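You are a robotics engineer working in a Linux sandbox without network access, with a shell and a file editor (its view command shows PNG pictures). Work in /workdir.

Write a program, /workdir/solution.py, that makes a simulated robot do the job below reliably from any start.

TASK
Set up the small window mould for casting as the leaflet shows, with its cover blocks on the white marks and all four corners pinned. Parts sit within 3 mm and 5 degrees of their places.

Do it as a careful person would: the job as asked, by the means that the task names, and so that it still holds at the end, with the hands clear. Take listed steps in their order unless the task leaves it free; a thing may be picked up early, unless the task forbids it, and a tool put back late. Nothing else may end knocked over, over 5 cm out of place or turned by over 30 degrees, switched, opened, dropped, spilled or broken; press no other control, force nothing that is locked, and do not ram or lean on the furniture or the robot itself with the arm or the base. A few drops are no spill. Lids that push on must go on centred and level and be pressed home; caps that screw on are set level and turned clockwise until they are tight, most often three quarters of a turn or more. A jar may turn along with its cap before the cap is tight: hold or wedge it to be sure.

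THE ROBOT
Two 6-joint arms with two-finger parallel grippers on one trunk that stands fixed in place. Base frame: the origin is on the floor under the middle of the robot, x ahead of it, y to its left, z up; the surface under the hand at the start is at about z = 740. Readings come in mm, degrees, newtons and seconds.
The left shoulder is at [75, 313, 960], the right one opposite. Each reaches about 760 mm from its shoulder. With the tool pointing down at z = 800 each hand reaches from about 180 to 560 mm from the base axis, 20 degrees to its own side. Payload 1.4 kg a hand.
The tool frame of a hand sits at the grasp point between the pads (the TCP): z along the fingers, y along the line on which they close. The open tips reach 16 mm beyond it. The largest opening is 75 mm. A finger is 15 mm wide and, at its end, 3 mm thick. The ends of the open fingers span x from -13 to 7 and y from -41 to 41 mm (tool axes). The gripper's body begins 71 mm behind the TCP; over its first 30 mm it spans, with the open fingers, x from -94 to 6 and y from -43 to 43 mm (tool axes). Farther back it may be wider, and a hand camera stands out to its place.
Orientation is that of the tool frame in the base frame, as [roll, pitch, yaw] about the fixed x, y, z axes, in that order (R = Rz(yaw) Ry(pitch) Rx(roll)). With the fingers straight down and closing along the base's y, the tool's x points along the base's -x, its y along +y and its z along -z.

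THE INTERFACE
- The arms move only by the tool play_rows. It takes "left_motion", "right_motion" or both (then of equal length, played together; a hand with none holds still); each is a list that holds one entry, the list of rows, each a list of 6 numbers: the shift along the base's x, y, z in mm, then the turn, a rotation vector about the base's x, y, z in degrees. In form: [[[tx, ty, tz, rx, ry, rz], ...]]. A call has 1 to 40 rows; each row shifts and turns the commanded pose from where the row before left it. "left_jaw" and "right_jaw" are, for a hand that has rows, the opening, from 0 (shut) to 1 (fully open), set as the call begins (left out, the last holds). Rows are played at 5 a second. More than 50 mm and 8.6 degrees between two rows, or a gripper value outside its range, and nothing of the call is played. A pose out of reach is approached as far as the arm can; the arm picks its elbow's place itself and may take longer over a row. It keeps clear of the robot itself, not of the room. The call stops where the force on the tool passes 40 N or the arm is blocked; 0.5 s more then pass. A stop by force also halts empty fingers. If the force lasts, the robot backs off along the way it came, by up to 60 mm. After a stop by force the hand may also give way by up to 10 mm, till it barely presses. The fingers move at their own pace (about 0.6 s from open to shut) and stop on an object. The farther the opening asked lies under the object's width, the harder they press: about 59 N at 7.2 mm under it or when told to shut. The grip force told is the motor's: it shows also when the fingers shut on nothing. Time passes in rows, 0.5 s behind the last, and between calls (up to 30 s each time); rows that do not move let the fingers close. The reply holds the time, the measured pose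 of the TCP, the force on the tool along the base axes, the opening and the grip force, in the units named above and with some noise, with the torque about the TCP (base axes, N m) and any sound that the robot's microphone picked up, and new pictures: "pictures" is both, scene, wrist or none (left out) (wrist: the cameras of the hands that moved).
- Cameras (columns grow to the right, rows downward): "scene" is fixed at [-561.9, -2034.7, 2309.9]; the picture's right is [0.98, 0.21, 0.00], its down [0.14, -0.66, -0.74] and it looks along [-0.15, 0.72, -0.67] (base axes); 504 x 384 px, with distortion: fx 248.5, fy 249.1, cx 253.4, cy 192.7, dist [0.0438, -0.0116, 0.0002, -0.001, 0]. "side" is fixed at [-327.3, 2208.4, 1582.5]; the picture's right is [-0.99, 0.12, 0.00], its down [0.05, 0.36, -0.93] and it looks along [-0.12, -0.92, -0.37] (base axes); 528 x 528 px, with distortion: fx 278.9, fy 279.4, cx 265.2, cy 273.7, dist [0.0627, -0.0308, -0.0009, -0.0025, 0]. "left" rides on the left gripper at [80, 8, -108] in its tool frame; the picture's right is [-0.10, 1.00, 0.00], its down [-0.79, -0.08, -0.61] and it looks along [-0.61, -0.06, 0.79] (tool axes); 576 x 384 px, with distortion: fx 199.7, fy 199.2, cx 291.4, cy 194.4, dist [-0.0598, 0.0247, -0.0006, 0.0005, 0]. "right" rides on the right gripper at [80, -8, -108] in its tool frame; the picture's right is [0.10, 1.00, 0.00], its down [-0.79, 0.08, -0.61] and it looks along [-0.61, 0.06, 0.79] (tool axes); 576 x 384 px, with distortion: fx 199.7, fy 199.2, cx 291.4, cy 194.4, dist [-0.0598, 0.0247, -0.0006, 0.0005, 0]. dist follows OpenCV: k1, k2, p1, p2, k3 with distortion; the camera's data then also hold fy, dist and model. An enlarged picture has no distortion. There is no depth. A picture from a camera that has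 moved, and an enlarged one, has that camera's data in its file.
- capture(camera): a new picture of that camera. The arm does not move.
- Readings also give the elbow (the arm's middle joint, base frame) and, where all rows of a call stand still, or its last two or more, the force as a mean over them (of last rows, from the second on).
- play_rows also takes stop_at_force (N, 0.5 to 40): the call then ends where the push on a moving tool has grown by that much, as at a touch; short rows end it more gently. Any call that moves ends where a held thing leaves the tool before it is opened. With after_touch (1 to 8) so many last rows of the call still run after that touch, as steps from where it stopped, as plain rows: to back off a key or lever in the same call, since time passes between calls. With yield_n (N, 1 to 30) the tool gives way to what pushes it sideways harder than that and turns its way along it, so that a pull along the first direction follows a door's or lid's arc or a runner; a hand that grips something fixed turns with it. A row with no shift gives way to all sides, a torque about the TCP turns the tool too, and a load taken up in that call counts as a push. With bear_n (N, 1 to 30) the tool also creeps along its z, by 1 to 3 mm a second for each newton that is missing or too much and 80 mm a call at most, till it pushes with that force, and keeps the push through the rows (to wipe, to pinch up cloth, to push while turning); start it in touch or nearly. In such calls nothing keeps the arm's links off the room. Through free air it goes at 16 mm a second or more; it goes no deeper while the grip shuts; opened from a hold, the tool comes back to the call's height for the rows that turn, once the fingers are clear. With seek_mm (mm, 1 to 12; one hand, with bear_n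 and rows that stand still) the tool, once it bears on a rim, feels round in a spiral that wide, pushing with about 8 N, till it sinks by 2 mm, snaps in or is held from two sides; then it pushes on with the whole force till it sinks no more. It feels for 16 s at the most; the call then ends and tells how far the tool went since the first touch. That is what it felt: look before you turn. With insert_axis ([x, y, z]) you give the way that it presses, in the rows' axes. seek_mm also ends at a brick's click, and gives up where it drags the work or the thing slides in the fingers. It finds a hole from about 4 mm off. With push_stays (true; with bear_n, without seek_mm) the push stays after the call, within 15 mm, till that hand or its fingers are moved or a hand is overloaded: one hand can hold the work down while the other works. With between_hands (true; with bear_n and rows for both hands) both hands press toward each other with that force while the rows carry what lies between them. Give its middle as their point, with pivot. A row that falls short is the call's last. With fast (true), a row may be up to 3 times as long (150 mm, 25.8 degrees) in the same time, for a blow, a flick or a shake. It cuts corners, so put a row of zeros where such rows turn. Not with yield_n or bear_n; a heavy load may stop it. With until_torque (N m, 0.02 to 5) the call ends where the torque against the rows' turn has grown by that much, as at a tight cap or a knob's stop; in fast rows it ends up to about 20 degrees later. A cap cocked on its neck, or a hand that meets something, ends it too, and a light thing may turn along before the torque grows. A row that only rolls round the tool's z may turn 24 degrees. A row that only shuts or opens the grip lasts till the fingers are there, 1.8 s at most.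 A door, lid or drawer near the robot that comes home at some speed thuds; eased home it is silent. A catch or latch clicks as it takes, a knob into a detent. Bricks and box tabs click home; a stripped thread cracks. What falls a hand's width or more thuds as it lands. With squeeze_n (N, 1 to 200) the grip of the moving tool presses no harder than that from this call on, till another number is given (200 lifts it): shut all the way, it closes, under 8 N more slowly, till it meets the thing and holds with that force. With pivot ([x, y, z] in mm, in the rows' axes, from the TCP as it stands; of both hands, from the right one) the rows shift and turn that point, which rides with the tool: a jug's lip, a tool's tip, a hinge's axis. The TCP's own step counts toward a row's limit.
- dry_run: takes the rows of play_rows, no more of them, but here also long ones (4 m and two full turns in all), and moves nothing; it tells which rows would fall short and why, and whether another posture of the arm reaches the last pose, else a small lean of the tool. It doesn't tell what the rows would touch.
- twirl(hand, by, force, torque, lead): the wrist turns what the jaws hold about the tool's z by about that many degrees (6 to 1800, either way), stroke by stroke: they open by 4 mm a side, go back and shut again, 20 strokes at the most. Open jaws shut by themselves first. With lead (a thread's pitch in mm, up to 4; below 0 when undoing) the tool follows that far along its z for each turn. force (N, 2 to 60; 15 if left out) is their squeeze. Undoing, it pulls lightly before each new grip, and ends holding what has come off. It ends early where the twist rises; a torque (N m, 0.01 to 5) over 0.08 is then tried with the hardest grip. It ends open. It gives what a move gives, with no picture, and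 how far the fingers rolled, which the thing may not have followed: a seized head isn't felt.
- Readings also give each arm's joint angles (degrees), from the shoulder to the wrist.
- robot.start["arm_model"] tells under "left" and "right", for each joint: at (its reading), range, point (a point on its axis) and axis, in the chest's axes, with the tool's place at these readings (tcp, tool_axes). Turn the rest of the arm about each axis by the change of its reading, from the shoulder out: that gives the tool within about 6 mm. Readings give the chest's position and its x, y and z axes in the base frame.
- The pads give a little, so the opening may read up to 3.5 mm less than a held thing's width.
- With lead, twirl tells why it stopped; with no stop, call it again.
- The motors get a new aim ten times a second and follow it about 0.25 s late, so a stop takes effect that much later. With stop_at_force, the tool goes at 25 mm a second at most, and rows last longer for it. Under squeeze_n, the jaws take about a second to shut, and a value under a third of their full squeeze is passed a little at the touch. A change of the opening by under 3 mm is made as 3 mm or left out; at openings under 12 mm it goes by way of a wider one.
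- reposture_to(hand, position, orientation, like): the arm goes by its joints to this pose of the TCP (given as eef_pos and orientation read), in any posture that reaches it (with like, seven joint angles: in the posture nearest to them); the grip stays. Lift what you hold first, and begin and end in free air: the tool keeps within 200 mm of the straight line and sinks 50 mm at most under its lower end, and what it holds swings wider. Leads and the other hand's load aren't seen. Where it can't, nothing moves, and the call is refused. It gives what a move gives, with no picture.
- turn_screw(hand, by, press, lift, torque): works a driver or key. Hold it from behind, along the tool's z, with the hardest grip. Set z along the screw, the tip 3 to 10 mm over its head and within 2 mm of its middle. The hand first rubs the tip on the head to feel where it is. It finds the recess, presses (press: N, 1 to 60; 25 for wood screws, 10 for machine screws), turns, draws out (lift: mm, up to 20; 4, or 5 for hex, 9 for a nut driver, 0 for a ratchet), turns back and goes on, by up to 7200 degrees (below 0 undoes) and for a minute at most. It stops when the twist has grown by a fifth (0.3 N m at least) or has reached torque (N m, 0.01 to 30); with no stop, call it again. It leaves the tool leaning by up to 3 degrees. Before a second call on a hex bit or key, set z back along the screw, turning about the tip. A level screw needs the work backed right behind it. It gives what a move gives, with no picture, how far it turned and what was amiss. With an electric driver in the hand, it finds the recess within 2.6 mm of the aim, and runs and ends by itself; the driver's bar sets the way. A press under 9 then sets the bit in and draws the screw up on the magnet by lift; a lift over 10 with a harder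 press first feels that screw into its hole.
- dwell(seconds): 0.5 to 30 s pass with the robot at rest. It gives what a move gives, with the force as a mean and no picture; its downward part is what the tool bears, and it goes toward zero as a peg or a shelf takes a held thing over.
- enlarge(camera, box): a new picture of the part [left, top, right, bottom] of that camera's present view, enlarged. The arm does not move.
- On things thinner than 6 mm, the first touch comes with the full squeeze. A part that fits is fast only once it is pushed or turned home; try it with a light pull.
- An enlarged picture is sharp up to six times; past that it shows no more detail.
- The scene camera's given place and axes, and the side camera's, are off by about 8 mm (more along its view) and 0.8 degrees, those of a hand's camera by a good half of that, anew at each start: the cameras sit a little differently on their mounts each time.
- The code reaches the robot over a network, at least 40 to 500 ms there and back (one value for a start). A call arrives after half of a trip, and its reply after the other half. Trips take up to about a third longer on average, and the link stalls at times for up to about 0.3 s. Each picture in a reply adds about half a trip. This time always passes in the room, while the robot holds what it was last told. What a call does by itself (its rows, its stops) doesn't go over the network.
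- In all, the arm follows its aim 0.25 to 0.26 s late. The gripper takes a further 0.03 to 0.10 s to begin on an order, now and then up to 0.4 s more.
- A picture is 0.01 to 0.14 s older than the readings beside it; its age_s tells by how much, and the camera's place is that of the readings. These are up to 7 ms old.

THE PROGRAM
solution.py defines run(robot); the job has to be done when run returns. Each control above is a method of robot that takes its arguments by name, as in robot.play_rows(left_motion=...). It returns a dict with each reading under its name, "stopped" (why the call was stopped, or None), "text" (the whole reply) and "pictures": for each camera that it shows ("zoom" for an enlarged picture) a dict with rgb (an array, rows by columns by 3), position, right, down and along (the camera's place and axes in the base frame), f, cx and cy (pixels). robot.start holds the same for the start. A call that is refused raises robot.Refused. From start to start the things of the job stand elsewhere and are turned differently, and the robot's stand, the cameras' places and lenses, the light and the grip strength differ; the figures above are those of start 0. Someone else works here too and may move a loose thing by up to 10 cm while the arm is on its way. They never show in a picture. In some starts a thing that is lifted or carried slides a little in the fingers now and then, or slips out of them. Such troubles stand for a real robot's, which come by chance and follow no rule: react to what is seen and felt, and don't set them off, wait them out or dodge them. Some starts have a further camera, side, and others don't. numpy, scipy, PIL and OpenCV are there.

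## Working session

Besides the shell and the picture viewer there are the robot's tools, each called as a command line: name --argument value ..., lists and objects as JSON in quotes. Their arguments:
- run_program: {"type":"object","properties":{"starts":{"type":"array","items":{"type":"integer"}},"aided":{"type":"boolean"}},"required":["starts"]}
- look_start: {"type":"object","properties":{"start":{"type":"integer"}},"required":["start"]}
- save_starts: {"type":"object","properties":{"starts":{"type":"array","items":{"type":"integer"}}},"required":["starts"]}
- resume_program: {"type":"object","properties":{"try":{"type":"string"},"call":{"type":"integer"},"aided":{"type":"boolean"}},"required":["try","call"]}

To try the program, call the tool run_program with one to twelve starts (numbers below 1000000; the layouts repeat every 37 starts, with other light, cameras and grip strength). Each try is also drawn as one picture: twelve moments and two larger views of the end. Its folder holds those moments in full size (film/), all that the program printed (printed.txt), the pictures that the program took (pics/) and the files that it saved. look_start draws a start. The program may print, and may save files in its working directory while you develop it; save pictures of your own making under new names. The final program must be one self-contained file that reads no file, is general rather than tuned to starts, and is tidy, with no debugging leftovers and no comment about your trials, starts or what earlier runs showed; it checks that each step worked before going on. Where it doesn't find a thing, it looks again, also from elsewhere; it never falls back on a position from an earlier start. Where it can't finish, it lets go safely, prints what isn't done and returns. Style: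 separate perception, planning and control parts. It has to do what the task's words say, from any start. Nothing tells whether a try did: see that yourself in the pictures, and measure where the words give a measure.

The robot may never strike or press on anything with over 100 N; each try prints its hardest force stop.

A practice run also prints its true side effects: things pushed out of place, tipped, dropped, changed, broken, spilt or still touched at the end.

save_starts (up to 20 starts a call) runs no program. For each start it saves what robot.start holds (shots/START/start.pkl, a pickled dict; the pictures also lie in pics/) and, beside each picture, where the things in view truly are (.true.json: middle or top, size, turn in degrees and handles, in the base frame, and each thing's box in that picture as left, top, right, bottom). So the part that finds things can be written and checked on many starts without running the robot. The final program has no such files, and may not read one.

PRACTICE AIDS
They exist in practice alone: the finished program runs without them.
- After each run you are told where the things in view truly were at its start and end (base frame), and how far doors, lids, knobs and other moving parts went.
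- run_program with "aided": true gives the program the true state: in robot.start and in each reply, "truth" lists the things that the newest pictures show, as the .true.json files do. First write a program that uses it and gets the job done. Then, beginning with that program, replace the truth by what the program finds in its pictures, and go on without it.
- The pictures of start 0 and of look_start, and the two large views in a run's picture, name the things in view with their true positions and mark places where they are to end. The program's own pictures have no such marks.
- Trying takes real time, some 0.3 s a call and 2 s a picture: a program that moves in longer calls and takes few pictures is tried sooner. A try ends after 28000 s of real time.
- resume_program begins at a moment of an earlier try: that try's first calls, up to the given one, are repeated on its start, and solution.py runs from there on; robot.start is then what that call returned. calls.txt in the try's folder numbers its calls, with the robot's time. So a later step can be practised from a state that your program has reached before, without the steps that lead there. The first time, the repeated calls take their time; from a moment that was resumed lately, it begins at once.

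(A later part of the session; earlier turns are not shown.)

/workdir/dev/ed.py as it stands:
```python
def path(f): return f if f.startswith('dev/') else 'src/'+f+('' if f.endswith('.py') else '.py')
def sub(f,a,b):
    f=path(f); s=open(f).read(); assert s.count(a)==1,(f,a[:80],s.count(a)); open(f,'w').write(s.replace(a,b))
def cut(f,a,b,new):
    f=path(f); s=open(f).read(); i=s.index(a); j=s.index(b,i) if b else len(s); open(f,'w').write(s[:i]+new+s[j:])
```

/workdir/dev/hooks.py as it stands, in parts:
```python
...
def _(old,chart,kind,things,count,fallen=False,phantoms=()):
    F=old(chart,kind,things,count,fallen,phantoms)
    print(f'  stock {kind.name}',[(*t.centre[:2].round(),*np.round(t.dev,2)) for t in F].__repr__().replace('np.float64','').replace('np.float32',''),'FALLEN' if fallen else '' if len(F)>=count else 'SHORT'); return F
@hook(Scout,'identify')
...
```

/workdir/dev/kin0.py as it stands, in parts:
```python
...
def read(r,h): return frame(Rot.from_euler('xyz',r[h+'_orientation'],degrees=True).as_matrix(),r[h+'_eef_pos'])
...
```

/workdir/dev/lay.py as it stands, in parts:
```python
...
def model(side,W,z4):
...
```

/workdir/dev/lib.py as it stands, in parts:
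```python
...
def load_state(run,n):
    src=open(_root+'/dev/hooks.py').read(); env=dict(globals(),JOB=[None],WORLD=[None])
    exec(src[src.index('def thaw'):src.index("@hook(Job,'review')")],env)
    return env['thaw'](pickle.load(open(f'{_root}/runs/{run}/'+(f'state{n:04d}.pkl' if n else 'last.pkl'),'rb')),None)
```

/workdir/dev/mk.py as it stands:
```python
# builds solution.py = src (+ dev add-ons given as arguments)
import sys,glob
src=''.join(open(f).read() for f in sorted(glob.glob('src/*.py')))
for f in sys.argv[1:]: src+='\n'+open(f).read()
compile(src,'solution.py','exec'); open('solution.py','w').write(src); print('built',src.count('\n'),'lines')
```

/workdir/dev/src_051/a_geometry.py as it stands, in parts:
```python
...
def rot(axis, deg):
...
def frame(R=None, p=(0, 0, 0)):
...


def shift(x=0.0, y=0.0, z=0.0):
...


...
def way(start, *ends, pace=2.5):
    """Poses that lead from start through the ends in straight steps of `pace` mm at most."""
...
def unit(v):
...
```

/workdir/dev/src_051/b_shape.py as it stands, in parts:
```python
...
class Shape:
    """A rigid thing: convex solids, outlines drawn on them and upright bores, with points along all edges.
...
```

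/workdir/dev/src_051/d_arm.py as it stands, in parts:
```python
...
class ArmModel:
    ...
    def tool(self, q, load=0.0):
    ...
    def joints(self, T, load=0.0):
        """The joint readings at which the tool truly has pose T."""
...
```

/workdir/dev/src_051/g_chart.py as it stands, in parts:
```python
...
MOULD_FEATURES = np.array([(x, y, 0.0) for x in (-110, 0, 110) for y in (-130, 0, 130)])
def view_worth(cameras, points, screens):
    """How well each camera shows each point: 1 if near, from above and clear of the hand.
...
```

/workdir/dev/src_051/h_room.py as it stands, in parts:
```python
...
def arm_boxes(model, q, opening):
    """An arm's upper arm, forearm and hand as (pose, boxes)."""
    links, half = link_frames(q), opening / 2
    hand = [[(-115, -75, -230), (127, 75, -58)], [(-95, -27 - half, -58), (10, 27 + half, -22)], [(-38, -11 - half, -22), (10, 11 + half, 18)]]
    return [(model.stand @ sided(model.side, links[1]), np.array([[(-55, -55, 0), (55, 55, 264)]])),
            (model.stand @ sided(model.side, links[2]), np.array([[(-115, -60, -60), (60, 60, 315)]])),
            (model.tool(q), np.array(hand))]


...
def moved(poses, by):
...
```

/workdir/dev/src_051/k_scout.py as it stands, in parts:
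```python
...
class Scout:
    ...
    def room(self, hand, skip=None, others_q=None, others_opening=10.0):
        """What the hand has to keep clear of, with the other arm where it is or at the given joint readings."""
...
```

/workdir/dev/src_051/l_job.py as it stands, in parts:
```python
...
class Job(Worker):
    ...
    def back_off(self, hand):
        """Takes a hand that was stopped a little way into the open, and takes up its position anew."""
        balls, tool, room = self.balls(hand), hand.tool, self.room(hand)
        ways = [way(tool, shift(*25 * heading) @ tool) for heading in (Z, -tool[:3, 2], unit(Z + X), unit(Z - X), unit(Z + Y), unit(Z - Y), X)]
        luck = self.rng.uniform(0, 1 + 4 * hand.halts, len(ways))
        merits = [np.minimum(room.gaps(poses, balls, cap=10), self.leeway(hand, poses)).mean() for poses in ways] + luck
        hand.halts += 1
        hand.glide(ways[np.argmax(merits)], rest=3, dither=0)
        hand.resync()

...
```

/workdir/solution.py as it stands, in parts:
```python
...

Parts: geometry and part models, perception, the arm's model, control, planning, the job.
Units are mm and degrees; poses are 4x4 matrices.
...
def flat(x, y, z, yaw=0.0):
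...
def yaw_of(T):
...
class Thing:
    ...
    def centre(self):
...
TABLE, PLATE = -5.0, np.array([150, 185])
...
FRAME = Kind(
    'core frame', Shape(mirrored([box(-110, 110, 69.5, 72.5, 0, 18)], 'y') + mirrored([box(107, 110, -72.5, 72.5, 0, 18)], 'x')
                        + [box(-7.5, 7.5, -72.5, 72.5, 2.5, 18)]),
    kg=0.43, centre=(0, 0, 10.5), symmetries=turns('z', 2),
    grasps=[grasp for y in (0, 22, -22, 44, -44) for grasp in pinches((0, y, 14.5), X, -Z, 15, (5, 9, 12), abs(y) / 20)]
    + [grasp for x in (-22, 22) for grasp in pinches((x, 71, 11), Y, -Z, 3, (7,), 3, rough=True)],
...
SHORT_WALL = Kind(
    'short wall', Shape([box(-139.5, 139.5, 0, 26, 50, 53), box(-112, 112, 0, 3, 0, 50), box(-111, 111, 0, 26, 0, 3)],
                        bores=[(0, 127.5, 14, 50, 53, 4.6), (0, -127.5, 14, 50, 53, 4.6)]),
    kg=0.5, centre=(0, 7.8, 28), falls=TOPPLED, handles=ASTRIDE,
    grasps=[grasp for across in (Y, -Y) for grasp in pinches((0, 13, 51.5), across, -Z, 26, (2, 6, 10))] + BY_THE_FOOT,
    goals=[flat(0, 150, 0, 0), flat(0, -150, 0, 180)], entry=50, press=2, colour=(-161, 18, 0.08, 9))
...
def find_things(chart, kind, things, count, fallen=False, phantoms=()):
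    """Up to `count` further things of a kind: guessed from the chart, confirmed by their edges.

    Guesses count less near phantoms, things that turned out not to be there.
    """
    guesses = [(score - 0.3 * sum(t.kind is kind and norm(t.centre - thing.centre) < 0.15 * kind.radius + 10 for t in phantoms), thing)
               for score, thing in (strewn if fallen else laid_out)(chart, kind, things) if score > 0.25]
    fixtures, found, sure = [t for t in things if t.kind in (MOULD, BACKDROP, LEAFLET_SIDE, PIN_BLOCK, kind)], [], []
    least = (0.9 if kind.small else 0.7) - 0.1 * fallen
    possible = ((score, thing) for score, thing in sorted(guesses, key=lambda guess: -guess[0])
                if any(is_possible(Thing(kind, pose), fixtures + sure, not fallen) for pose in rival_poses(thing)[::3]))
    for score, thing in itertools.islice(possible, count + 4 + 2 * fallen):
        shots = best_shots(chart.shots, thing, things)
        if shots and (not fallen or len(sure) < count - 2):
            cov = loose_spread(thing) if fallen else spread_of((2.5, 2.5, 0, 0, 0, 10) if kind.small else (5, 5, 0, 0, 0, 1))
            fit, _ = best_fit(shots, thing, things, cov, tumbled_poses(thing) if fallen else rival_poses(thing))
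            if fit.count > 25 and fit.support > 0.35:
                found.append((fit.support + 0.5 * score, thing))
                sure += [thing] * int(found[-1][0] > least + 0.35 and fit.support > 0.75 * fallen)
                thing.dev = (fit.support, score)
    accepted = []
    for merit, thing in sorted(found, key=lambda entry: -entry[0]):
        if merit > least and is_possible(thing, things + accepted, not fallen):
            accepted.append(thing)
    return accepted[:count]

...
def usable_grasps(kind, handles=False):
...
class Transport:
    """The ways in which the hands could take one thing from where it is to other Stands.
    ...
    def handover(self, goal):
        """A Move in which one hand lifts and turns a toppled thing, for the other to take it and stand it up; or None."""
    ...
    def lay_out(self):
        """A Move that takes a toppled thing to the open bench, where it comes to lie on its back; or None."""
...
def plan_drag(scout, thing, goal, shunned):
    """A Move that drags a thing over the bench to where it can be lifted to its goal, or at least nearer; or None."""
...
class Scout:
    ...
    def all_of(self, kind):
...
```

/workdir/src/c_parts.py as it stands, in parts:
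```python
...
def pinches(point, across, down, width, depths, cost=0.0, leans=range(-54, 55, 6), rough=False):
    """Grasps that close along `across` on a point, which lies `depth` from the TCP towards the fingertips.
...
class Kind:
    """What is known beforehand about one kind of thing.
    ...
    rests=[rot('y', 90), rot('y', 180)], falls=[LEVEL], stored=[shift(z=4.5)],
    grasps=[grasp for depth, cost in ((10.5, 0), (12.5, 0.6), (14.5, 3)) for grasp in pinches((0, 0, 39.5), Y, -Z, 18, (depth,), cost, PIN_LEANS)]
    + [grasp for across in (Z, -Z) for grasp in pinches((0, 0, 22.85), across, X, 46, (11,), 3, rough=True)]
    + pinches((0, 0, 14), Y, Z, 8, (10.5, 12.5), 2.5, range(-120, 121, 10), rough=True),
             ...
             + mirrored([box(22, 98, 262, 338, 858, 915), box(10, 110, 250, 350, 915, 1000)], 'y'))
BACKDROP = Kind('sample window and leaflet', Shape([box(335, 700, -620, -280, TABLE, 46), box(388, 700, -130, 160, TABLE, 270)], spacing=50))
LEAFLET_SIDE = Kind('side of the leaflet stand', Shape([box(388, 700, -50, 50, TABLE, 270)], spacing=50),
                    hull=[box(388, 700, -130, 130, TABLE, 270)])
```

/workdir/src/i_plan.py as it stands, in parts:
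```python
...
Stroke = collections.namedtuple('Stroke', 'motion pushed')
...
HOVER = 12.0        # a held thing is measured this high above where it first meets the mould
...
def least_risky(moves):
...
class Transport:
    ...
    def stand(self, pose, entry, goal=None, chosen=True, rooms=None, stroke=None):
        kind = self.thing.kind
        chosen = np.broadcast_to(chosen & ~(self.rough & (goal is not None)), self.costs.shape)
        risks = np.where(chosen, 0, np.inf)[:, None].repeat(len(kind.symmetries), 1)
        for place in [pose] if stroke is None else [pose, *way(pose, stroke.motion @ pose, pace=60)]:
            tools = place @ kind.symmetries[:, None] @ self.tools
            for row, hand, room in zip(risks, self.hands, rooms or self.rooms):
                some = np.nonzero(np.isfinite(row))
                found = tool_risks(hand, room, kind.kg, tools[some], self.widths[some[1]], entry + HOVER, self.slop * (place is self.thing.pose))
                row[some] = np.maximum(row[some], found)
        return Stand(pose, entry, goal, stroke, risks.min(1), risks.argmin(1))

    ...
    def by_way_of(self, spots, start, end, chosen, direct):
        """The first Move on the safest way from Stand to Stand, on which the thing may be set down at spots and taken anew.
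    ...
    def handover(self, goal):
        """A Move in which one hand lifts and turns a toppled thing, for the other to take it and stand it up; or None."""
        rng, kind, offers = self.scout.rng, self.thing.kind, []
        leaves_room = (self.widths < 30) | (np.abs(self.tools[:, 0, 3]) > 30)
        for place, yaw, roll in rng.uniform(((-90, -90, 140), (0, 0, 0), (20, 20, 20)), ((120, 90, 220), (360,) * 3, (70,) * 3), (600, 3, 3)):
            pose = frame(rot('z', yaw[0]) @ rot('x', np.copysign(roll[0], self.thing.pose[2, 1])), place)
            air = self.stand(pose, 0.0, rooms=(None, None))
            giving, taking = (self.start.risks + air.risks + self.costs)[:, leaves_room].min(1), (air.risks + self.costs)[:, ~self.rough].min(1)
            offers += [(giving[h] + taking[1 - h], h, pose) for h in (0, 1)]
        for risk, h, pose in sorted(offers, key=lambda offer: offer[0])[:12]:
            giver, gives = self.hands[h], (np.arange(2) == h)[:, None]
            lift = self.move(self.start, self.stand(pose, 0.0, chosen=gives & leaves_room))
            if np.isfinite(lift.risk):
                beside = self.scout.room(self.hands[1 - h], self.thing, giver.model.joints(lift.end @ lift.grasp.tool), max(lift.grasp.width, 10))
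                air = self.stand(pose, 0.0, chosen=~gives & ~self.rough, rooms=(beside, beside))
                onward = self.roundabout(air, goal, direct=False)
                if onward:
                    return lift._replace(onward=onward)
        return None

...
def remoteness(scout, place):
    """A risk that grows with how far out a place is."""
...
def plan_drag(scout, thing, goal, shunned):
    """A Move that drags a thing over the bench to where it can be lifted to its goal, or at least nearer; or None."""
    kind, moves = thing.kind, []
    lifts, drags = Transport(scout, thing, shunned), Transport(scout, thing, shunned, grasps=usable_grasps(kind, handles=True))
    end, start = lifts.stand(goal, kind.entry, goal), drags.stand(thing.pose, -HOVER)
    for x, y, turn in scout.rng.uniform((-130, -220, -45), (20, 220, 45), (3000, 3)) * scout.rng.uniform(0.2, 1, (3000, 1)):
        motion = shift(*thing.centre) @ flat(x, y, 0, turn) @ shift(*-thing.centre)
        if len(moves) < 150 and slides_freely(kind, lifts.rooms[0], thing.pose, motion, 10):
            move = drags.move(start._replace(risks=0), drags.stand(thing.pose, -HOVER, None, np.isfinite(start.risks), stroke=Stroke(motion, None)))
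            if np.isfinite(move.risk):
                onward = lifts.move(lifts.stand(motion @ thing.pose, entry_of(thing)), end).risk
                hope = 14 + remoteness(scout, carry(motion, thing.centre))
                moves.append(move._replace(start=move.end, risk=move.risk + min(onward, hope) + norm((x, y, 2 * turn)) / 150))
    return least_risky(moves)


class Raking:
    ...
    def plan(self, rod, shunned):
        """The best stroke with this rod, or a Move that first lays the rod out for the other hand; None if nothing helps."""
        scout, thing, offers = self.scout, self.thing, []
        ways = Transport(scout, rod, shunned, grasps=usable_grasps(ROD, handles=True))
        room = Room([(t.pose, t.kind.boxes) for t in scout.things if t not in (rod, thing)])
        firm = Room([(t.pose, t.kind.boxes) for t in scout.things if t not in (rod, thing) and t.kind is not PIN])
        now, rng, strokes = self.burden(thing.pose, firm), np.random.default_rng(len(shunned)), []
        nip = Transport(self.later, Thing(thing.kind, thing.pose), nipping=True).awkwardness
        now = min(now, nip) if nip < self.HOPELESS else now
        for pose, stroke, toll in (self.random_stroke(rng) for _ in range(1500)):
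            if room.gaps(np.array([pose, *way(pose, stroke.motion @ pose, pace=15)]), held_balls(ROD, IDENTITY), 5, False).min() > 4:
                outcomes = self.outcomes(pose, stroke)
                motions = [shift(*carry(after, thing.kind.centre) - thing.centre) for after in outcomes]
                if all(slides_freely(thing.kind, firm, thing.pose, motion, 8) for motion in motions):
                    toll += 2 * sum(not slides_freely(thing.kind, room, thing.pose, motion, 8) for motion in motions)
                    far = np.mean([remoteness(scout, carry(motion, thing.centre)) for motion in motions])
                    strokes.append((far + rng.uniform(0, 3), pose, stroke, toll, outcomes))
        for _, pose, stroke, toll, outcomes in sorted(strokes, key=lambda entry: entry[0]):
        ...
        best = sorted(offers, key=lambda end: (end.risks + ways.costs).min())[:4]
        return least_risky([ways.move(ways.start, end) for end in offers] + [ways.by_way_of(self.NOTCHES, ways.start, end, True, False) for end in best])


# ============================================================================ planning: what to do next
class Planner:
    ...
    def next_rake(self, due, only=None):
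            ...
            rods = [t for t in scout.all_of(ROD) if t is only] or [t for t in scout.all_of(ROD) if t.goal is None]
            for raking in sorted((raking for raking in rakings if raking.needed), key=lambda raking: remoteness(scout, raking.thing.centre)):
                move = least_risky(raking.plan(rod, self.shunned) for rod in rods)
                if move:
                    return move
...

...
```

```bash
cd /workdir && cat src/j_control.py src/k_scout.py
```

```text
# ============================================================================ control: one hand

class Trouble(Exception):
    """A step did not go as planned."""


class Hand:
    """Moves one arm and takes its pictures. Poses are true ones in the world; q are joint readings.

    The joints stick, so slow moves carry a dither that is just strong enough to free them.
    """

    DITHER, DITHER_PER_TORQUE = np.array([0.55, 0.35, -0.62, 0.46, 0.5, 0.38]), np.array([0, 0.095, 0, 0, 0, 0])
    STIFFNESS = np.array([1.4, 1.4, 1.4, 0.17, 0.17, 0.17])
    FULL_OPENING = 75.0

    def __init__(self, robot, side):
        self.robot, self.side = robot, side
        self.held, self.grip, self.held_width, self.nudge, self.wood = None, None, 0.0, np.eye(4), []
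        self._read(robot.start)
        self.model = ArmModel(side, inv(self.reading) @ camera_pose(robot.start['pictures'][side]))
        self.aim, self.bias, self.adrift, self.halts = self.reading, np.zeros(6), True, 0

    def _read(self, reply):
        turn = Rotation.from_euler('xyz', reply[self.side + '_orientation'], degrees=True)
        self.reading = frame(turn.as_matrix(), reply[self.side + '_eef_pos'])
        self.q, self.opening = backward(self.side, self.reading), reply[self.side + '_opening']
        self.posture = [float(angle) for angle in reply[self.side + '_joint angles']]
        self._place_held()
        return reply

    def _call(self, control, **arguments):
        try:
            return self._read(getattr(self.robot, control)(**arguments))
        except self.robot.Refused as refusal:
            self.aim, self.adrift = self.reading, True
            raise Trouble(f'the {self.side} arm refused: {refusal}') from None

    def _place_held(self):
        if self.held:
            self.held.pose = self.tool @ self.grip

    @property
    def weight(self):
        return 9.81 * self.held.kind.kg if self.held else 0.0

    def load(self, q, push=0.0):
        """The joint torques from what is held, while it or else the fingertips bear down on something with `push` N."""
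        force = self.weight - np.asarray(push, float)[..., None]
        if not force.any():
            return np.zeros(q.shape)
        place = FLANGE @ sided(self.side, self.grip @ shift(*self.held.kind.centre) if self.held else shift(z=15))
        return force * gravity_torques(q, [(5, 1 / 9.81, place[:3, 3])])

    def tools(self, q, push=0.0):
        """Tool poses for joint readings; nudge is what the last picture added to the arm's model."""
        return self.nudge @ self.model.tool(q, self.load(q, push))

    @property
    def tool(self):
        return self.tools(self.q)

    def believe(self, camera):
        """Takes the camera to be at this pose, for as long as the hand stays near."""
        self.nudge = camera @ inv(self.tool @ self.model.seat) @ self.nudge
        self._place_held()

    def joints(self, poses, push=0.0):
        poses = inv(self.nudge) @ poses
        qs = self.model.joints(poses)
        load = self.load(qs, push)
        return self.model.joints(poses, load) if load.any() else qs

    def reaches(self, poses, spare=0.5):
        return np.asarray(self.model.slack(self.joints(poses)) > spare)

    def within_reach(self, poses):
        """The poses, drawn in by a few mm where the arm falls short of them."""
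        for _ in range(4):
            short = ~self.reaches(poses)
            if not short.any():
                return poses
            poses = moved(poses, short[..., None] * unit(self.model.shoulder_place - poses[..., :3, 3]))
        raise Trouble(f'a pose is out of the {self.side} arm\'s reach')

    def _play(self, aims):
        """Sends the arm through joint aims, one row each, or several where a step is too long for a row."""
        rows = []
        for pose in forward(self.side, aims):
            for part in way(self.aim, pose, pace=34) if norm(step(self.aim, pose) * (1, 1, 1, 6, 6, 6)) > 48 else [pose]:
                row = step(self.aim, part).round(1)
                self.aim = stepped(self.aim, row)
                rows.append(row.tolist())
        for first in range(0, len(rows), 40):
            reply = self._call('play_rows', **{self.side + '_motion': [rows[first:first + 40]]})
            stopped = reply['stopped'] or ('out of reach' in reply['text'] and 'it does not get any farther')
            if stopped or (self.held and not self.still_holds()):
                self.aim, self.bias, self.adrift = self.reading, np.zeros(6), True
                raise Trouble(f'the {self.side} arm stopped: ' + (stopped or 'its fingers are empty'))

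    def _aims(self, qs, push=0.0):
        return qs + self.bias - self.load(qs, push) / self.STIFFNESS

    def _dithered(self, aims, strength, rest):
        """The aims, with `rest` more rows at the last, shaken by a dither that dies away at the end."""
        aims = np.vstack([aims, np.tile(aims[-1], (rest, 1))])
        strength = np.r_[strength * np.ones(len(aims) - rest), np.linspace(1.2, 0.8, rest - 2), 0.45, 0]
        torques = np.abs(gravity_torques(aims, LINK_MASSES) + self.load(aims))
        beat = (-1.0) ** np.arange(len(aims)) * strength
        return aims + beat[:, None] * (self.DITHER + self.DITHER_PER_TORQUE * torques)

    def resync(self):
        """Gives the arm, in free air, an absolute pose to hold, so that later rows add up from a known place."""
        aim = forward(self.side, self._aims(self.q))
        place, turn = aim[:3, 3].round(1), Rotation.from_matrix(aim[:3, :3]).as_euler('xyz', degrees=True).round(1)
        self._call('reposture_to', hand=self.side, position=place.tolist(), orientation=turn.tolist(), like=self.posture)
        self.aim, self.adrift, self.halts = frame(Rotation.from_euler('xyz', turn, degrees=True).as_matrix(), place), False, 0

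    def travel(self, qs, gaps, rest=3):
        """Follows a route, the slower the less room there is."""
        aims = np.vstack([backward(self.side, self.aim), self._aims(qs[1:])])
        sizes = stride(forward(self.side, aims), aims) + 1e-3
        pace = np.interp(np.minimum(gaps[1:], gaps[:-1]), (8, 15, 25), (4, 8, 22 if self.held else 32))
        way = np.cumsum(sizes) - sizes / 2
        pace = np.minimum(pace, 7 + 0.4 * np.minimum(way, sizes.sum() - way))
        pace = (pace + 0.4 * np.abs(way[:, None] - way)).min(1)
        clock = np.r_[0, np.cumsum(sizes / pace)]
        ticks = np.linspace(0, clock[-1], int(clock[-1]) + 2)[1:]
        rows = np.stack([np.interp(ticks, clock, column) for column in aims.T], 1)
        self._play(self._dithered(rows, np.interp(np.interp(ticks, clock[1:], pace), (8, 12), (1.1, 0)), rest))

    def glide(self, poses, push=0.0, rest=8, dither=1.2):
        """A slow move with one row for each pose."""
        qs = self.joints(self.within_reach(poses), push)
        self._play(self._dithered(self._aims(qs, push), dither, rest))

    def settle(self, pose, tolerance=0.9, tries=5):
        """Comes to rest at a pose close by, in free air. Returns what is left of the way there."""
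        pose = self.within_reach(pose)
        for attempt in range(tries):
            self.glide(pose[None], rest=13)
            self.bias = np.clip(self.bias + (self.joints(pose) - self.q) * (0.8 if attempt == 0 else 0.5), -1.5, 1.5)
            miss = step(self.tool, pose)
            if norm(miss[:3] * (1, 1, 0.6)) < tolerance and norm(miss[3:]) < tolerance / 2:
                break
        return miss

    def _stand_still(self, **options):
        return self._call('play_rows', **{self.side + '_motion': [[[0.0] * 6] * 2]}, **options)

    def set_jaw(self, width, squeeze=200):
        self._stand_still(squeeze_n=squeeze, **{self.side + '_jaw': min(width / self.FULL_OPENING, 1.0)})

    def close_on(self, thing, grasp):
        """Shuts the fingers. Tells whether they stand as they would on the thing, which then counts as held."""
        self.set_jaw(0, thing.kind.squeeze)
        if max(grasp.width * (0.55 if grasp.rough else 1) - 3.8, 1.0) < self.opening < grasp.width + 1.5 + 3 * grasp.rough:
            self.held, self.grip, self.held_width = thing, inv(grasp.tool), self.opening
            self._place_held()
        return self.held is not None

    def still_holds(self):
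        return self.opening > 0.4 * self.held_width

    def shoot(self, focus=()):
        """A Shot from here, with an enlarged picture of each group of points in focus."""
        pictures = [self._stand_still(pictures='wrist')['pictures'][self.side]]
        camera, view = self.tool @ self.model.seat, View(pictures[0])
        size = np.array([view.width, view.height])
        for points in focus:
            local = carry(inv(camera), points)
            pixels = view.project(local[view.shows(local)])
            if len(pixels):
                half = size / 2 * max(((np.ptp(pixels, axis=0) + 30) / size).max(), 0.22)
                middle = np.clip((pixels.min(0) + pixels.max(0)) / 2, half, size - half)
                if half[0] < 0.36 * size[0]:
                    corners = np.r_[middle - half, middle + half].round().astype(int).tolist()
                    pictures.append(self.robot.enlarge(camera=self.side, box=corners)['pictures']['zoom'])
        return Shot(pictures, camera, self.model.camera_spread(self.q), self.model.seat, self.opening)

# ============================================================================ the job: getting about and looking

class Missing(Trouble):
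    """A thing is not where it was thought to be."""

    def __init__(self, thing):
        super().__init__(f'a {thing.kind.name} is not where it was')
        self.thing = thing


class Scout:
    """Keeps the picture of the room, moves the hands through it and looks around."""

    ABOVE_ALL = 75.0

    def __init__(self, robot):
        self.hands = [Hand(robot, side) for side in SIDES]
        self.rng = np.random.default_rng(0)
        self.trunk, self.phantoms, self.floor = Thing(TRUNK, np.eye(4)), [], self.ABOVE_ALL
        self.is_bare = functools.partial(look_up, np.zeros((1, 1), bool), 0, 1)
        self.forget_mould()

    def forget_mould(self):
        """Until the mould is seen, the world's origin is the middle of the space in front of the robot."""
        self.mould, self.things = None, [self.trunk]
        self.set_world(self.trunk.pose @ flat(400, 50, 745))

    def set_world(self, origin):
        for hand in self.hands:
            hand.model.robot_place = inv(origin) @ hand.model.robot_place
        self.trunk.pose = inv(origin) @ self.trunk.pose

    @property
    def screens(self):
        return [(TRUNK.shape, self.trunk.pose, 8)]

    def other(self, hand):
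        return self.hands[hand is self.hands[0]]

    def room(self, hand, skip=None, others_q=None, others_opening=10.0):
        """What the hand has to keep clear of, with the other arm where it is or at the given joint readings."""
        other = self.other(hand)
        boxes = [(t.pose, t.kind.boxes) for t in self.things if t not in (hand.held, skip)]
        arm = (other.q, max(other.opening, 10)) if others_q is None else (others_q, others_opening)
        return Room(boxes + arm_boxes(other.model, *arm), self.floor)

    def balls(self, hand):
        balls = hand_balls(hand.opening)
        return np.vstack([balls, held_balls(hand.held.kind, hand.grip)]) if hand.held else balls

    def go(self, hand, goal, rest=3):
        """Takes the hand, with what it holds, to the goal's joint readings."""
        hand.nudge = np.eye(4)
        if np.abs(goal - hand.q).max() > 0.3:
            route = plan_route(hand, self.room(hand), self.balls(hand), goal, self.rng)
            if route is None:
                raise Trouble(f'the {hand.side} hand finds no free way')
            hand.travel(*route, rest=rest)

    def park(self, hand):
        if np.abs(hand.q - PARKED).max() > 6:
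            self.go(hand, PARKED)

    def take_turn(self, hand):
        """Makes way for this hand."""
        self.park(self.other(hand))
        hand.nudge = np.eye(4)

    def look(self, hand, focus=()):
        """A Shot; if it shows the mould, the camera's place is measured on it and the arm's model learns."""
        shot, other = hand.shoot(focus), self.other(hand)
        shot.add_hand(inv(shot.camera) @ other.tool, other.opening)
        shot.fixed = fix_camera(shot, self.things)
        if shot.fixed:
            hand.model.learn(hand.q, hand.load(hand.q), shot.camera, shot.cov)
            hand.believe(shot.camera)
        return shot

    def start_up(self):
        """Finds the mould, calibrates both arms on it and takes stock of the bench."""
        for hand in self.hands:
            hand.resync()
            hand.set_jaw(4)
        shots = {hand: self.get_bearings(hand) for hand in self.hands}
        (read_a, true_a), (read_b, true_b) = (hand.model.anchor() for hand in self.hands)
        turn = rot('z', np.degrees(np.arctan2(*(true_b - true_a)[1::-1]) - np.arctan2(*(read_b - read_a)[1::-1])))
        self.trunk.pose = frame(turn, (true_a + true_b - turn @ (read_a + read_b)) / 2)
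        self.take_stock(shots)

    def get_bearings(self, hand):
        """Calibrates a hand on the mould, anew if the first sighting is not borne out. Returns the later shots."""
        self.take_turn(hand)
        for _ in range(3):
            self.meet_mould(hand)
            shots = list(self.calibrate(hand))
            if len(shots) >= 4:
                return shots[2:]
            hand.model.forget()
            if not self.other(hand).model.sightings:
                self.forget_mould()
        raise Trouble(f'the {hand.side} camera does not make out the mould')

    def take_stock(self, shots):
        """Finds what is on the bench, and surveys it again while one of the larger things has not turned up."""
        large = (*WALLS, FRAME, PIN_BLOCK, RACK, BAR, ROD)
        for _ in range(3):
            chart = self.survey(shots)
            self.is_bare = chart.bareness()
            for kind in filter(self.missing, (*large, PIN, BLOCK)):
                self.place_leaflet()
                self.things += find_things(chart, kind, self.things, self.missing(kind))
            self.place_leaflet()
            if not any(map(self.missing, large)):
                break
        self.floor = TABLE
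        for holder in 2 * self.all_of(PIN_BLOCK):
            if self.missing(PIN):
                self.search_near(Thing(PIN, holder.pose))
        if self.missing(PIN):
            self.recover(self.survey({}, True), PIN)

    def place_leaflet(self):
        self.things = [thing for thing in self.things if thing.kind is not LEAFLET_SIDE]
        self.things += [Thing(LEAFLET_SIDE, pose) for pose in leaflet_sides(self.is_bare, self.things)]

    def meet_mould(self, hand):
        """Finds the mould with a camera whose place is still known only roughly."""
        middle = np.array([(x, y, 0.0) for x in (-60, 0, 60) for y in (-80, 0, 80)])
        room = self.room(hand)
        for attempt in range(8):
            poses = viewpoints(hand, room, middle * (1 + attempt / 3), (330, 420), self.rng, 60 + 500 // (1 + attempt) ** 2, 60)
            worth = view_worth(poses @ hand.model.seat, middle * 1.8, self.screens).sum(1)
            self.go(hand, hand.joints(poses[np.argmax(worth + 3 * -poses[:, 2, 2])]))
            shot = hand.shoot()
            pose = find_mould(shot)
            if pose is not None:
                if self.mould is None:
                    self.set_world(flat(*pose[:2, 3], 0, yaw_of(pose)))
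                    self.mould = Thing(MOULD, np.eye(4))
                    self.things += [self.mould, Thing(BACKDROP, np.eye(4))]
                    self.place_leaflet()
                return hand.model.learn(hand.q, 0.0, inv(pose) @ shot.camera, np.diag([0.5, 0.5, 0.5, 0.15, 0.15, 0.15]) ** 2)
        raise Trouble('the mould is nowhere to be seen')

    def calibrate(self, hand, views=9):
        """Looks at the mould from the postures about which the arm's model is the least sure."""
        for looks in range(2 * views):
            done = len(hand.model.sightings)
            if done >= views or looks > 3 * done:
                return
            poses = viewpoints(hand, self.room(hand), MOULD_FEATURES, (200, 380), self.rng, 500, 50 if done < 4 else 25)
            poses = poses[np.argsort(-view_worth(poses @ hand.model.seat, MOULD_FEATURES, self.screens).sum(1).clip(0, 4.5), kind='stable')[:25]]
            qs = hand.joints(poses)
            unsure = np.array([np.sqrt(np.diag(hand.model.camera_spread(q)) @ (1, 1, 1, 9, 9, 9)) for q in qs])
            self.go(hand, qs[np.argmin(np.abs(unsure - 14))])
            shot = self.look(hand)
            if shot.fixed:
                yield shot

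    def best_view(self, hand, cells, wanted, taken, screens):
        """(worth, pose) of the viewpoint that shows the most of the wanted cells, away from the cameras taken so far."""
        targets = cells[self.rng.choice(len(cells), 200, p=wanted / wanted.sum())]
        poses = viewpoints(hand, self.room(hand), targets, (260, 400), self.rng, 400)
        if not len(poses):
            return 0.0, None
        cameras, share = poses @ hand.model.seat, 1 / (1 + np.abs(hand.joints(poses) - hand.q).max(1) / 400)
        for camera in taken:
            share *= np.minimum(0.5 + norm(cameras[:, :3, 3] - camera[:3, 3], axis=1) / 300, 1)
        best = np.argsort(-share * (view_worth(cameras, cells, self.screens) @ wanted))[:60 if screens else 1]
        worth = share[best] * (view_worth(cameras[best], cells, self.screens + screens) @ wanted)
        return worth.max(), poses[best[np.argmax(worth)]]

    def sweep(self, hand, cells, wanted, views, enough=3.0):
        """Shots that cover the wanted cells; what they show is struck off."""
        self.take_turn(hand)
        screens, taken = [(t.kind.shape, t.pose, 0) for t in self.things if t.kind in (*WALLS, PIN_BLOCK)], []
        for _ in range(views):
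            worth, pose = self.best_view(hand, cells, wanted, taken, screens)
            if worth < enough:
                return
            self.go(hand, hand.joints(pose))
            shot = self.look(hand)
            taken.append(shot.camera)
            wanted *= 1 - 0.8 * view_worth(shot.camera[None], cells, self.screens)[0] * shot.shows(cells, self.things)
            yield shot

    def paint(self, hand, shots):
        """Tells the shots what the bench's wood looks like to this hand's camera."""
        hand.wood += [tones for tones in (wood_tones(shot, self.things) for shot in shots) if tones is not None]
        for shot in shots:
            shot.wood = np.median(hand.wood, axis=0)
        return shots

    def surface(self):
        """Places all over the bench, just above whatever is known to be there."""
        return np.c_[BENCH[:, :2], ground_map(self.things)(BENCH[:, :2]) + 6]

    def survey(self, shots, cells=OFF_MOULD):
        """A Chart of these cells of the bench. shots holds each hand's earlier ones, and takes in the new."""
        for hand, side in zip(self.hands[::-1], (-1, 1)):
            wanted = (side * BENCH[:, 1] > -40) * cells * 1.0
            shots[hand] = self.paint(hand, shots.get(hand, []) + list(self.sweep(hand, self.surface(), wanted, 8)))
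        return Chart(sum(shots.values(), []), self.things)

    def all_of(self, kind):
        return [thing for thing in self.things if thing.kind is kind]

    def open_goals(self, kind):
        return [goal for goal in kind.goals if not any(thing.goal is goal for thing in self.things)]

    def missing(self, kind):
        return max(len(kind.goals), 1) - len(self.all_of(kind))

    def nearest_hands(self, place):
        return sorted(self.hands, key=lambda hand: norm(place - hand.model.anchor()[1]))

    def look_at(self, hand, thing, cov=None, distances=(230, 350), least=20.0):
        """A Shot with close-ups of the thing's features, from where the hand sees them best; None if it can't.

        Views across the direction in which the thing's place is known worst, by its covariance, are preferred.
        """
        other, room = self.other(hand), self.room(hand)
        poses = viewpoints(hand, room, thing.centre[None], distances, self.rng, 1200, least)
        if other.held:
            side = np.sign(hand.model.anchor()[1][1] - other.model.anchor()[1][1])
            nearest = (side * carry(other.tool, [(0, 0, 0), (-44, 0, -166)])[:, 1]).max()
            poses = poses[side * poses[:, 1, 3] > nearest + 130]
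        if not len(poses):
            return None
        poses = poses[:150]
        cameras, groups = poses @ hand.model.seat, [group[::len(group) // 4 + 1] for group in thing.features]
        screens = self.screens + [(shape, other.tool, 8) for shape in (PALM, *FINGERS.values())]
        near = [(t.kind.shape, t.pose, -0.5) for t in self.things if t is self.mould
                or (t is not thing and t.kind in (FRAME, *WALLS) and distances_between(t, thing).min() < 30)]
        shown = np.array([view_worth(cameras, group, screens + near).mean(1) for group in groups])
        worth = shown.min(0) + shown.mean(0) + 0.5 * view_worth(cameras, MOULD_FEATURES, screens).mean(1)
        if cov is not None:
            worth *= 1.3 - (unit(cameras[:, :3, 3] - thing.centre) @ np.linalg.eigh(cov[:3, :3])[1][:, -1]) ** 2
        self.go(hand, hand.joints(poses[np.argmax(worth / (1 + np.abs(hand.joints(poses) - hand.q).max(1) / 600))]))
        return self.look(hand, thing.features)

    def sight(self, shot, thing, cov, starts=None, least=0.45):
        """Measures the thing in a shot, as far as that shows it. Returns its covariance.

        The thing counts as missing unless the `least` share of its edges is found.
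        """
        if shot is None or shot.shows(carry(thing.pose, thing.kind.outline), self.things, thing).mean() < 0.06:
            return cov
        before = thing.pose, shot.camera
        fit, cov = measure(shot, thing, self.things, cov, starts)
        if fit.support < least - 0.1 * thing.kind.shape.endless:
            thing.pose, shot.camera = before
            raise Missing(thing)
        return cov

    def identify(self, thing):
        """Makes sure, by close looks, that a thing which may have tumbled is there, and how it lies."""
        cov, shots, ground = loose_spread(thing), [], ground_map([other for other in self.things if other is not thing])
        for hand in self.nearest_hands(thing.centre):
            self.take_turn(hand)
            for shot in filter(None, (self.look_at(hand, thing, cov) for _ in range(2 - len(shots)))):
                shots.append(shot)
                if thing.kind not in WALLS:
                    cov = self.sight(shot, thing, cov + 0.1 * loose_spread(thing), tumbled_poses(thing), least=0.55)
            if len(shots) == 2:
                break
        if thing.kind in WALLS and shots and not fit_toppled(shots, thing, self.things, ground):
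            raise Missing(thing)
        if thing.kind.small and not is_standing_pin(thing):
            bed_down(thing, cov, ground)

    def recover(self, chart, kind):
        """Takes up the missing things of a kind that the chart shows, however they lie. Tells whether there were any."""
        known = len(self.things)
        for thing in find_things(chart, kind, self.things, self.missing(kind) + 2, fallen=True, phantoms=self.phantoms):
            if self.missing(kind):
                with contextlib.suppress(Missing):
                    self.things.append(thing)
                    self.identify(thing)
                    if is_possible(thing, self.things[:-1], strict=False):
                        continue
                self.phantoms.append(self.things.pop())
        self.place_leaflet()
        return len(self.things) > known

    def search_near(self, last):
        """Looks for a thing around the place where it was last."""
        kind, place, shots = last.kind, last.centre[:2], []
        near = norm(BENCH[:, :2] - place, axis=1) < 110 + kind.radius
        for hand in self.nearest_hands(last.centre) if near.any() else ():
            fresh = self.paint(hand, list(self.sweep(hand, self.surface()[near], np.ones(near.sum()), 4, enough=1.0)))
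            shots += fresh
            if fresh and self.recover(Chart(shots, self.things, place - 150 - kind.radius, place + 150 + kind.radius), kind):
                return
```

```bash
cd /workdir && export OMP_NUM_THREADS=1 && cat > dev/ee.py <<'EOF'
from ed import *
sub('g_chart',"                thing.dev = (fit.support, score)\n","")
sub('a_geometry',"Parts: geometry and part models, perception, the arm's model, control, planning, the job.","Parts: geometry and part models, the arm's model, perception, planning, control, the job.")
sub('dev/hooks.py',"*np.round(t.dev,2))",")")
EOF
python dev/ee.py && python dev/mk.py && (python -m pyflakes solution.py 2>&1 | head); awk 'length>140{print FILENAME":"FNR": "length}' src/*.py; grep -n "print(\|open(\|pickle\|truth" solution.py; grep -n "^# ====" solution.py; python - <<'EOF'
import ast,re,collections
s=open('/workdir/solution.py').read()
names=collections.Counter(re.findall(r'[A-Za-z_]\w*',s))
t=ast.parse(s)
for n in ast.walk(t):
    if isinstance(n,(ast.FunctionDef,ast.ClassDef)) and names[n.name]<2: print('unused',n.name)
    if isinstance(n,ast.Name) and isinstance(n.ctx,ast.Store) and names[n.id]<2: print('unused var',n.id,n.lineno)
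    if isinstance(n,ast.alias) and names[n.asname or n.name]<2: print('unused import',n.name)
    if isinstance(n,ast.Attribute) and isinstance(n.ctx,ast.Store) and names[n.attr]<2: print('unused attr',n.attr)
EOF
```

```text
built 2976 lines
python3.13: No module named pyflakes
src/c_parts.py:153: 146
src/c_parts.py:169: 141
src/h_room.py:26: 143
src/i_plan.py:159: 145
src/i_plan.py:216: 142
src/i_plan.py:219: 144
src/i_plan.py:225: 146
src/i_plan.py:265: 148
src/i_plan.py:362: 153
src/i_plan.py:379: 141
src/k_scout.py:153: 145
src/l_job.py:305: 143
2938:                print(trouble)
2965:            print(f'Not done: {len(job.open_goals(kind))} of {len(kind.goals)} x {kind.name}')
2973:        print(f'Not done: nothing is set up, as {trouble}')
25:# ============================================================================ geometry
109:# ============================================================================ part models
395:# ============================================================================ the arm's model
616:# ============================================================================ perception: pictures and edges
810:# ============================================================================ perception: the mould and single things
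1100:# ============================================================================ perception: finding things on the bench
1383:# ============================================================================ planning: free space and routes
1521:# ============================================================================ planning: where to look from
1546:# ============================================================================ planning: grasps and moves
1788:# ============================================================================ planning: what is out of reach
1909:# ============================================================================ planning: what to do next
2043:# ============================================================================ control: one hand
2223:# ============================================================================ the job: getting about and looking
2519:# ============================================================================ the job: moving the parts
```

```bash
cd /workdir && export OMP_NUM_THREADS=1 && cat > dev/ee.py <<'EOF'
from ed import *
sub('c_parts',"for depth, cost in ((10.5, 0), (12.5, 0.6), (14.5, 3)) for grasp in pinches(","for depth, cost in ((10.5, 0), (12.5, 0.6), (14.5, 3))\n            for grasp in pinches(")
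sub('c_parts',"BACKDROP = Kind('sample window and leaflet', Shape(","BACKDROP = Kind('sample window and leaflet',\n                Shape(")
sub('h_room',"[(-95, -27 - half, -58), (10, 27 + half, -22)], [(-38","[(-95, -27 - half, -58), (10, 27 + half, -22)],\n            [(-38")
sub('i_plan',"""        for place in [pose] if stroke is None else [pose, *way(pose, stroke.motion @ pose, pace=60)]:
            tools = place @ kind.symmetries[:, None] @ self.tools
""","""        for place in [pose] if stroke is None else [pose, *way(pose, stroke.motion @ pose, pace=60)]:
            tools, slop = place @ kind.symmetries[:, None] @ self.tools, self.slop * (place is self.thing.pose)
""")
sub('i_plan',"entry + HOVER, self.slop * (place is self.thing.pose))","entry + HOVER, slop)")
sub('i_plan',"""        for place, yaw, roll in rng.uniform(((-90, -90, 140), (0, 0, 0), (20, 20, 20)), ((120, 90, 220), (360,) * 3, (70,) * 3), (600, 3, 3)):
            pose = frame(rot('z', yaw[0]) @ rot('x', np.copysign(roll[0], self.thing.pose[2, 1])), place)
            air = self.stand(pose, 0.0, rooms=(None, None))
            giving, taking = (self.start.risks + air.risks + self.costs)[:, leaves_room].min(1), (air.risks + self.costs)[:, ~self.rough].min(1)
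""","""        for *place, yaw, roll in rng.uniform((-90, -90, 140, 0, 20), (120, 90, 220, 360, 70), (600, 5)):
            pose = frame(rot('z', yaw) @ rot('x', np.copysign(roll, self.thing.pose[2, 1])), place)
            risks = self.stand(pose, 0.0, rooms=(None, None)).risks + self.costs
            giving, taking = (self.start.risks + risks)[:, leaves_room].min(1), risks[:, ~self.rough].min(1)
""")
sub('i_plan',"""                beside = self.scout.room(self.hands[1 - h], self.thing, giver.model.joints(lift.end @ lift.grasp.tool), max(lift.grasp.width, 10))
""","""                givers_q = giver.model.joints(lift.end @ lift.grasp.tool)
                beside = self.scout.room(self.hands[1 - h], self.thing, givers_q, max(lift.grasp.width, 10))
""")
sub('i_plan',"""            move = drags.move(start._replace(risks=0), drags.stand(thing.pose, -HOVER, None, np.isfinite(start.risks), stroke=Stroke(motion, None)))
""","""            dragged = drags.stand(thing.pose, -HOVER, None, np.isfinite(start.risks), stroke=Stroke(motion, None))
            move = drags.move(start._replace(risks=0), dragged)
""")
sub('i_plan',"""        return least_risky([ways.move(ways.start, end) for end in offers] + [ways.by_way_of(self.NOTCHES, ways.start, end, True, False) for end in best])
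""","""        return least_risky([ways.move(ways.start, end) for end in offers]
                           + [ways.by_way_of(self.NOTCHES, ways.start, end, True, False) for end in best])
""")
sub('i_plan',"""            for raking in sorted((raking for raking in rakings if raking.needed), key=lambda raking: remoteness(scout, raking.thing.centre)):
""","""            needed = [raking for raking in rakings if raking.needed]
            for raking in sorted(needed, key=lambda raking: remoteness(scout, raking.thing.centre)):
""")
sub('k_scout',"""            poses = poses[np.argsort(-view_worth(poses @ hand.model.seat, MOULD_FEATURES, self.screens).sum(1).clip(0, 4.5), kind='stable')[:25]]
            qs = hand.joints(poses)
""","""            worth = view_worth(poses @ hand.model.seat, MOULD_FEATURES, self.screens).sum(1).clip(0, 4.5)
            qs = hand.joints(poses[np.argsort(-worth, kind='stable')[:25]])
""")
sub('l_job',"""        ways = [way(tool, shift(*25 * heading) @ tool) for heading in (Z, -tool[:3, 2], unit(Z + X), unit(Z - X), unit(Z + Y), unit(Z - Y), X)]
""","""        ways = [way(tool, moved(tool, 25 * unit(heading))) for heading in (Z, -tool[:3, 2], Z + X, Z - X, Z + Y, Z - Y, X)]
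""")
EOF
python dev/ee.py && python dev/mk.py && awk 'length>140{print FILENAME":"FNR": "length}' src/*.py; python -c "import solution" && rm -rf __pycache__ && cp -r src dev/src_052; python -c "
import random,time
random.seed(int(time.time())); s=random.sample(range(1000,999999),12); print(s,[x%37 for x in s])"
```

```text
built 2983 lines
[730722, 600873, 486889, 71415, 830741, 160674, 727170, 856860, 609308, 358486, 118702, 56318] [9, 30, 6, 5, 17, 20, 9, 14, 29, 30, 6, 4]
```

```bash
cd /workdir && export OMP_NUM_THREADS=1 && head -12 dev/lib.py && cat > dev/t17.py <<'EOF'
import sys; sys.path.insert(0,'dev')
from lib import *
r='050_start113'; J=load_state(r,int(sorted(glob.glob(f'runs/{r}/state*'))[0][-8:-4]))
w=J.all_of(SHORT_WALL)[0]; w.pose=flat(*w.centre[:2],TABLE,yaw_of(w.pose))@SHORT_WALL.lies[1]
t=time.time(); T=Transport(J,w,grasps=usable_grasps(SHORT_WALL,handles=True)); m=T.handover(SHORT_WALL.goals[0]); print(m and (m.risk,m.hand.side,m.onward.end[:3,3]),time.time()-t)
m=T.lay_out(); print(m and m.risk)
f=J.all_of(FRAME)[0]; t=time.time(); m=plan_drag(J,f,FRAME.goals[0],[]); print(m and m.risk,time.time()-t)
EOF
python dev/t17.py; python dev/mk.py; grep -c Spy solution.py
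```

```text
import glob,os,pickle,json,time,sys
_root=os.path.dirname(os.path.dirname(os.path.abspath(__file__)))
for _f in sorted(glob.glob(_root+'/src/*.py')): exec(compile(open(_f).read(),_f,'exec'))
np.set_printoptions(precision=2,suppress=True,linewidth=170)
def loadpic(f):
    d=json.load(open(f.replace('.png','.json')))
    for k in ('position','right','down','along'): d[k]=np.array(d[k])
    d['rgb']=cv2.imread(f)[:,:,::-1].copy()
    return d
def given(p):
    U,_,V=np.linalg.svd(np.c_[p['right'],p['down'],p['along']]); return frame(U@V,p['position'])
def save(f,rgb): cv2.imwrite(f,np.ascontiguousarray(rgb[:,:,::-1]))
(np.float64(5.095235186207862), 'left', array([   4.58, -148.32,    0.  ])) 2.0426881313323975
10.186734169727618
7.895915436362827 17.127466678619385
built 2983 lines
0
```

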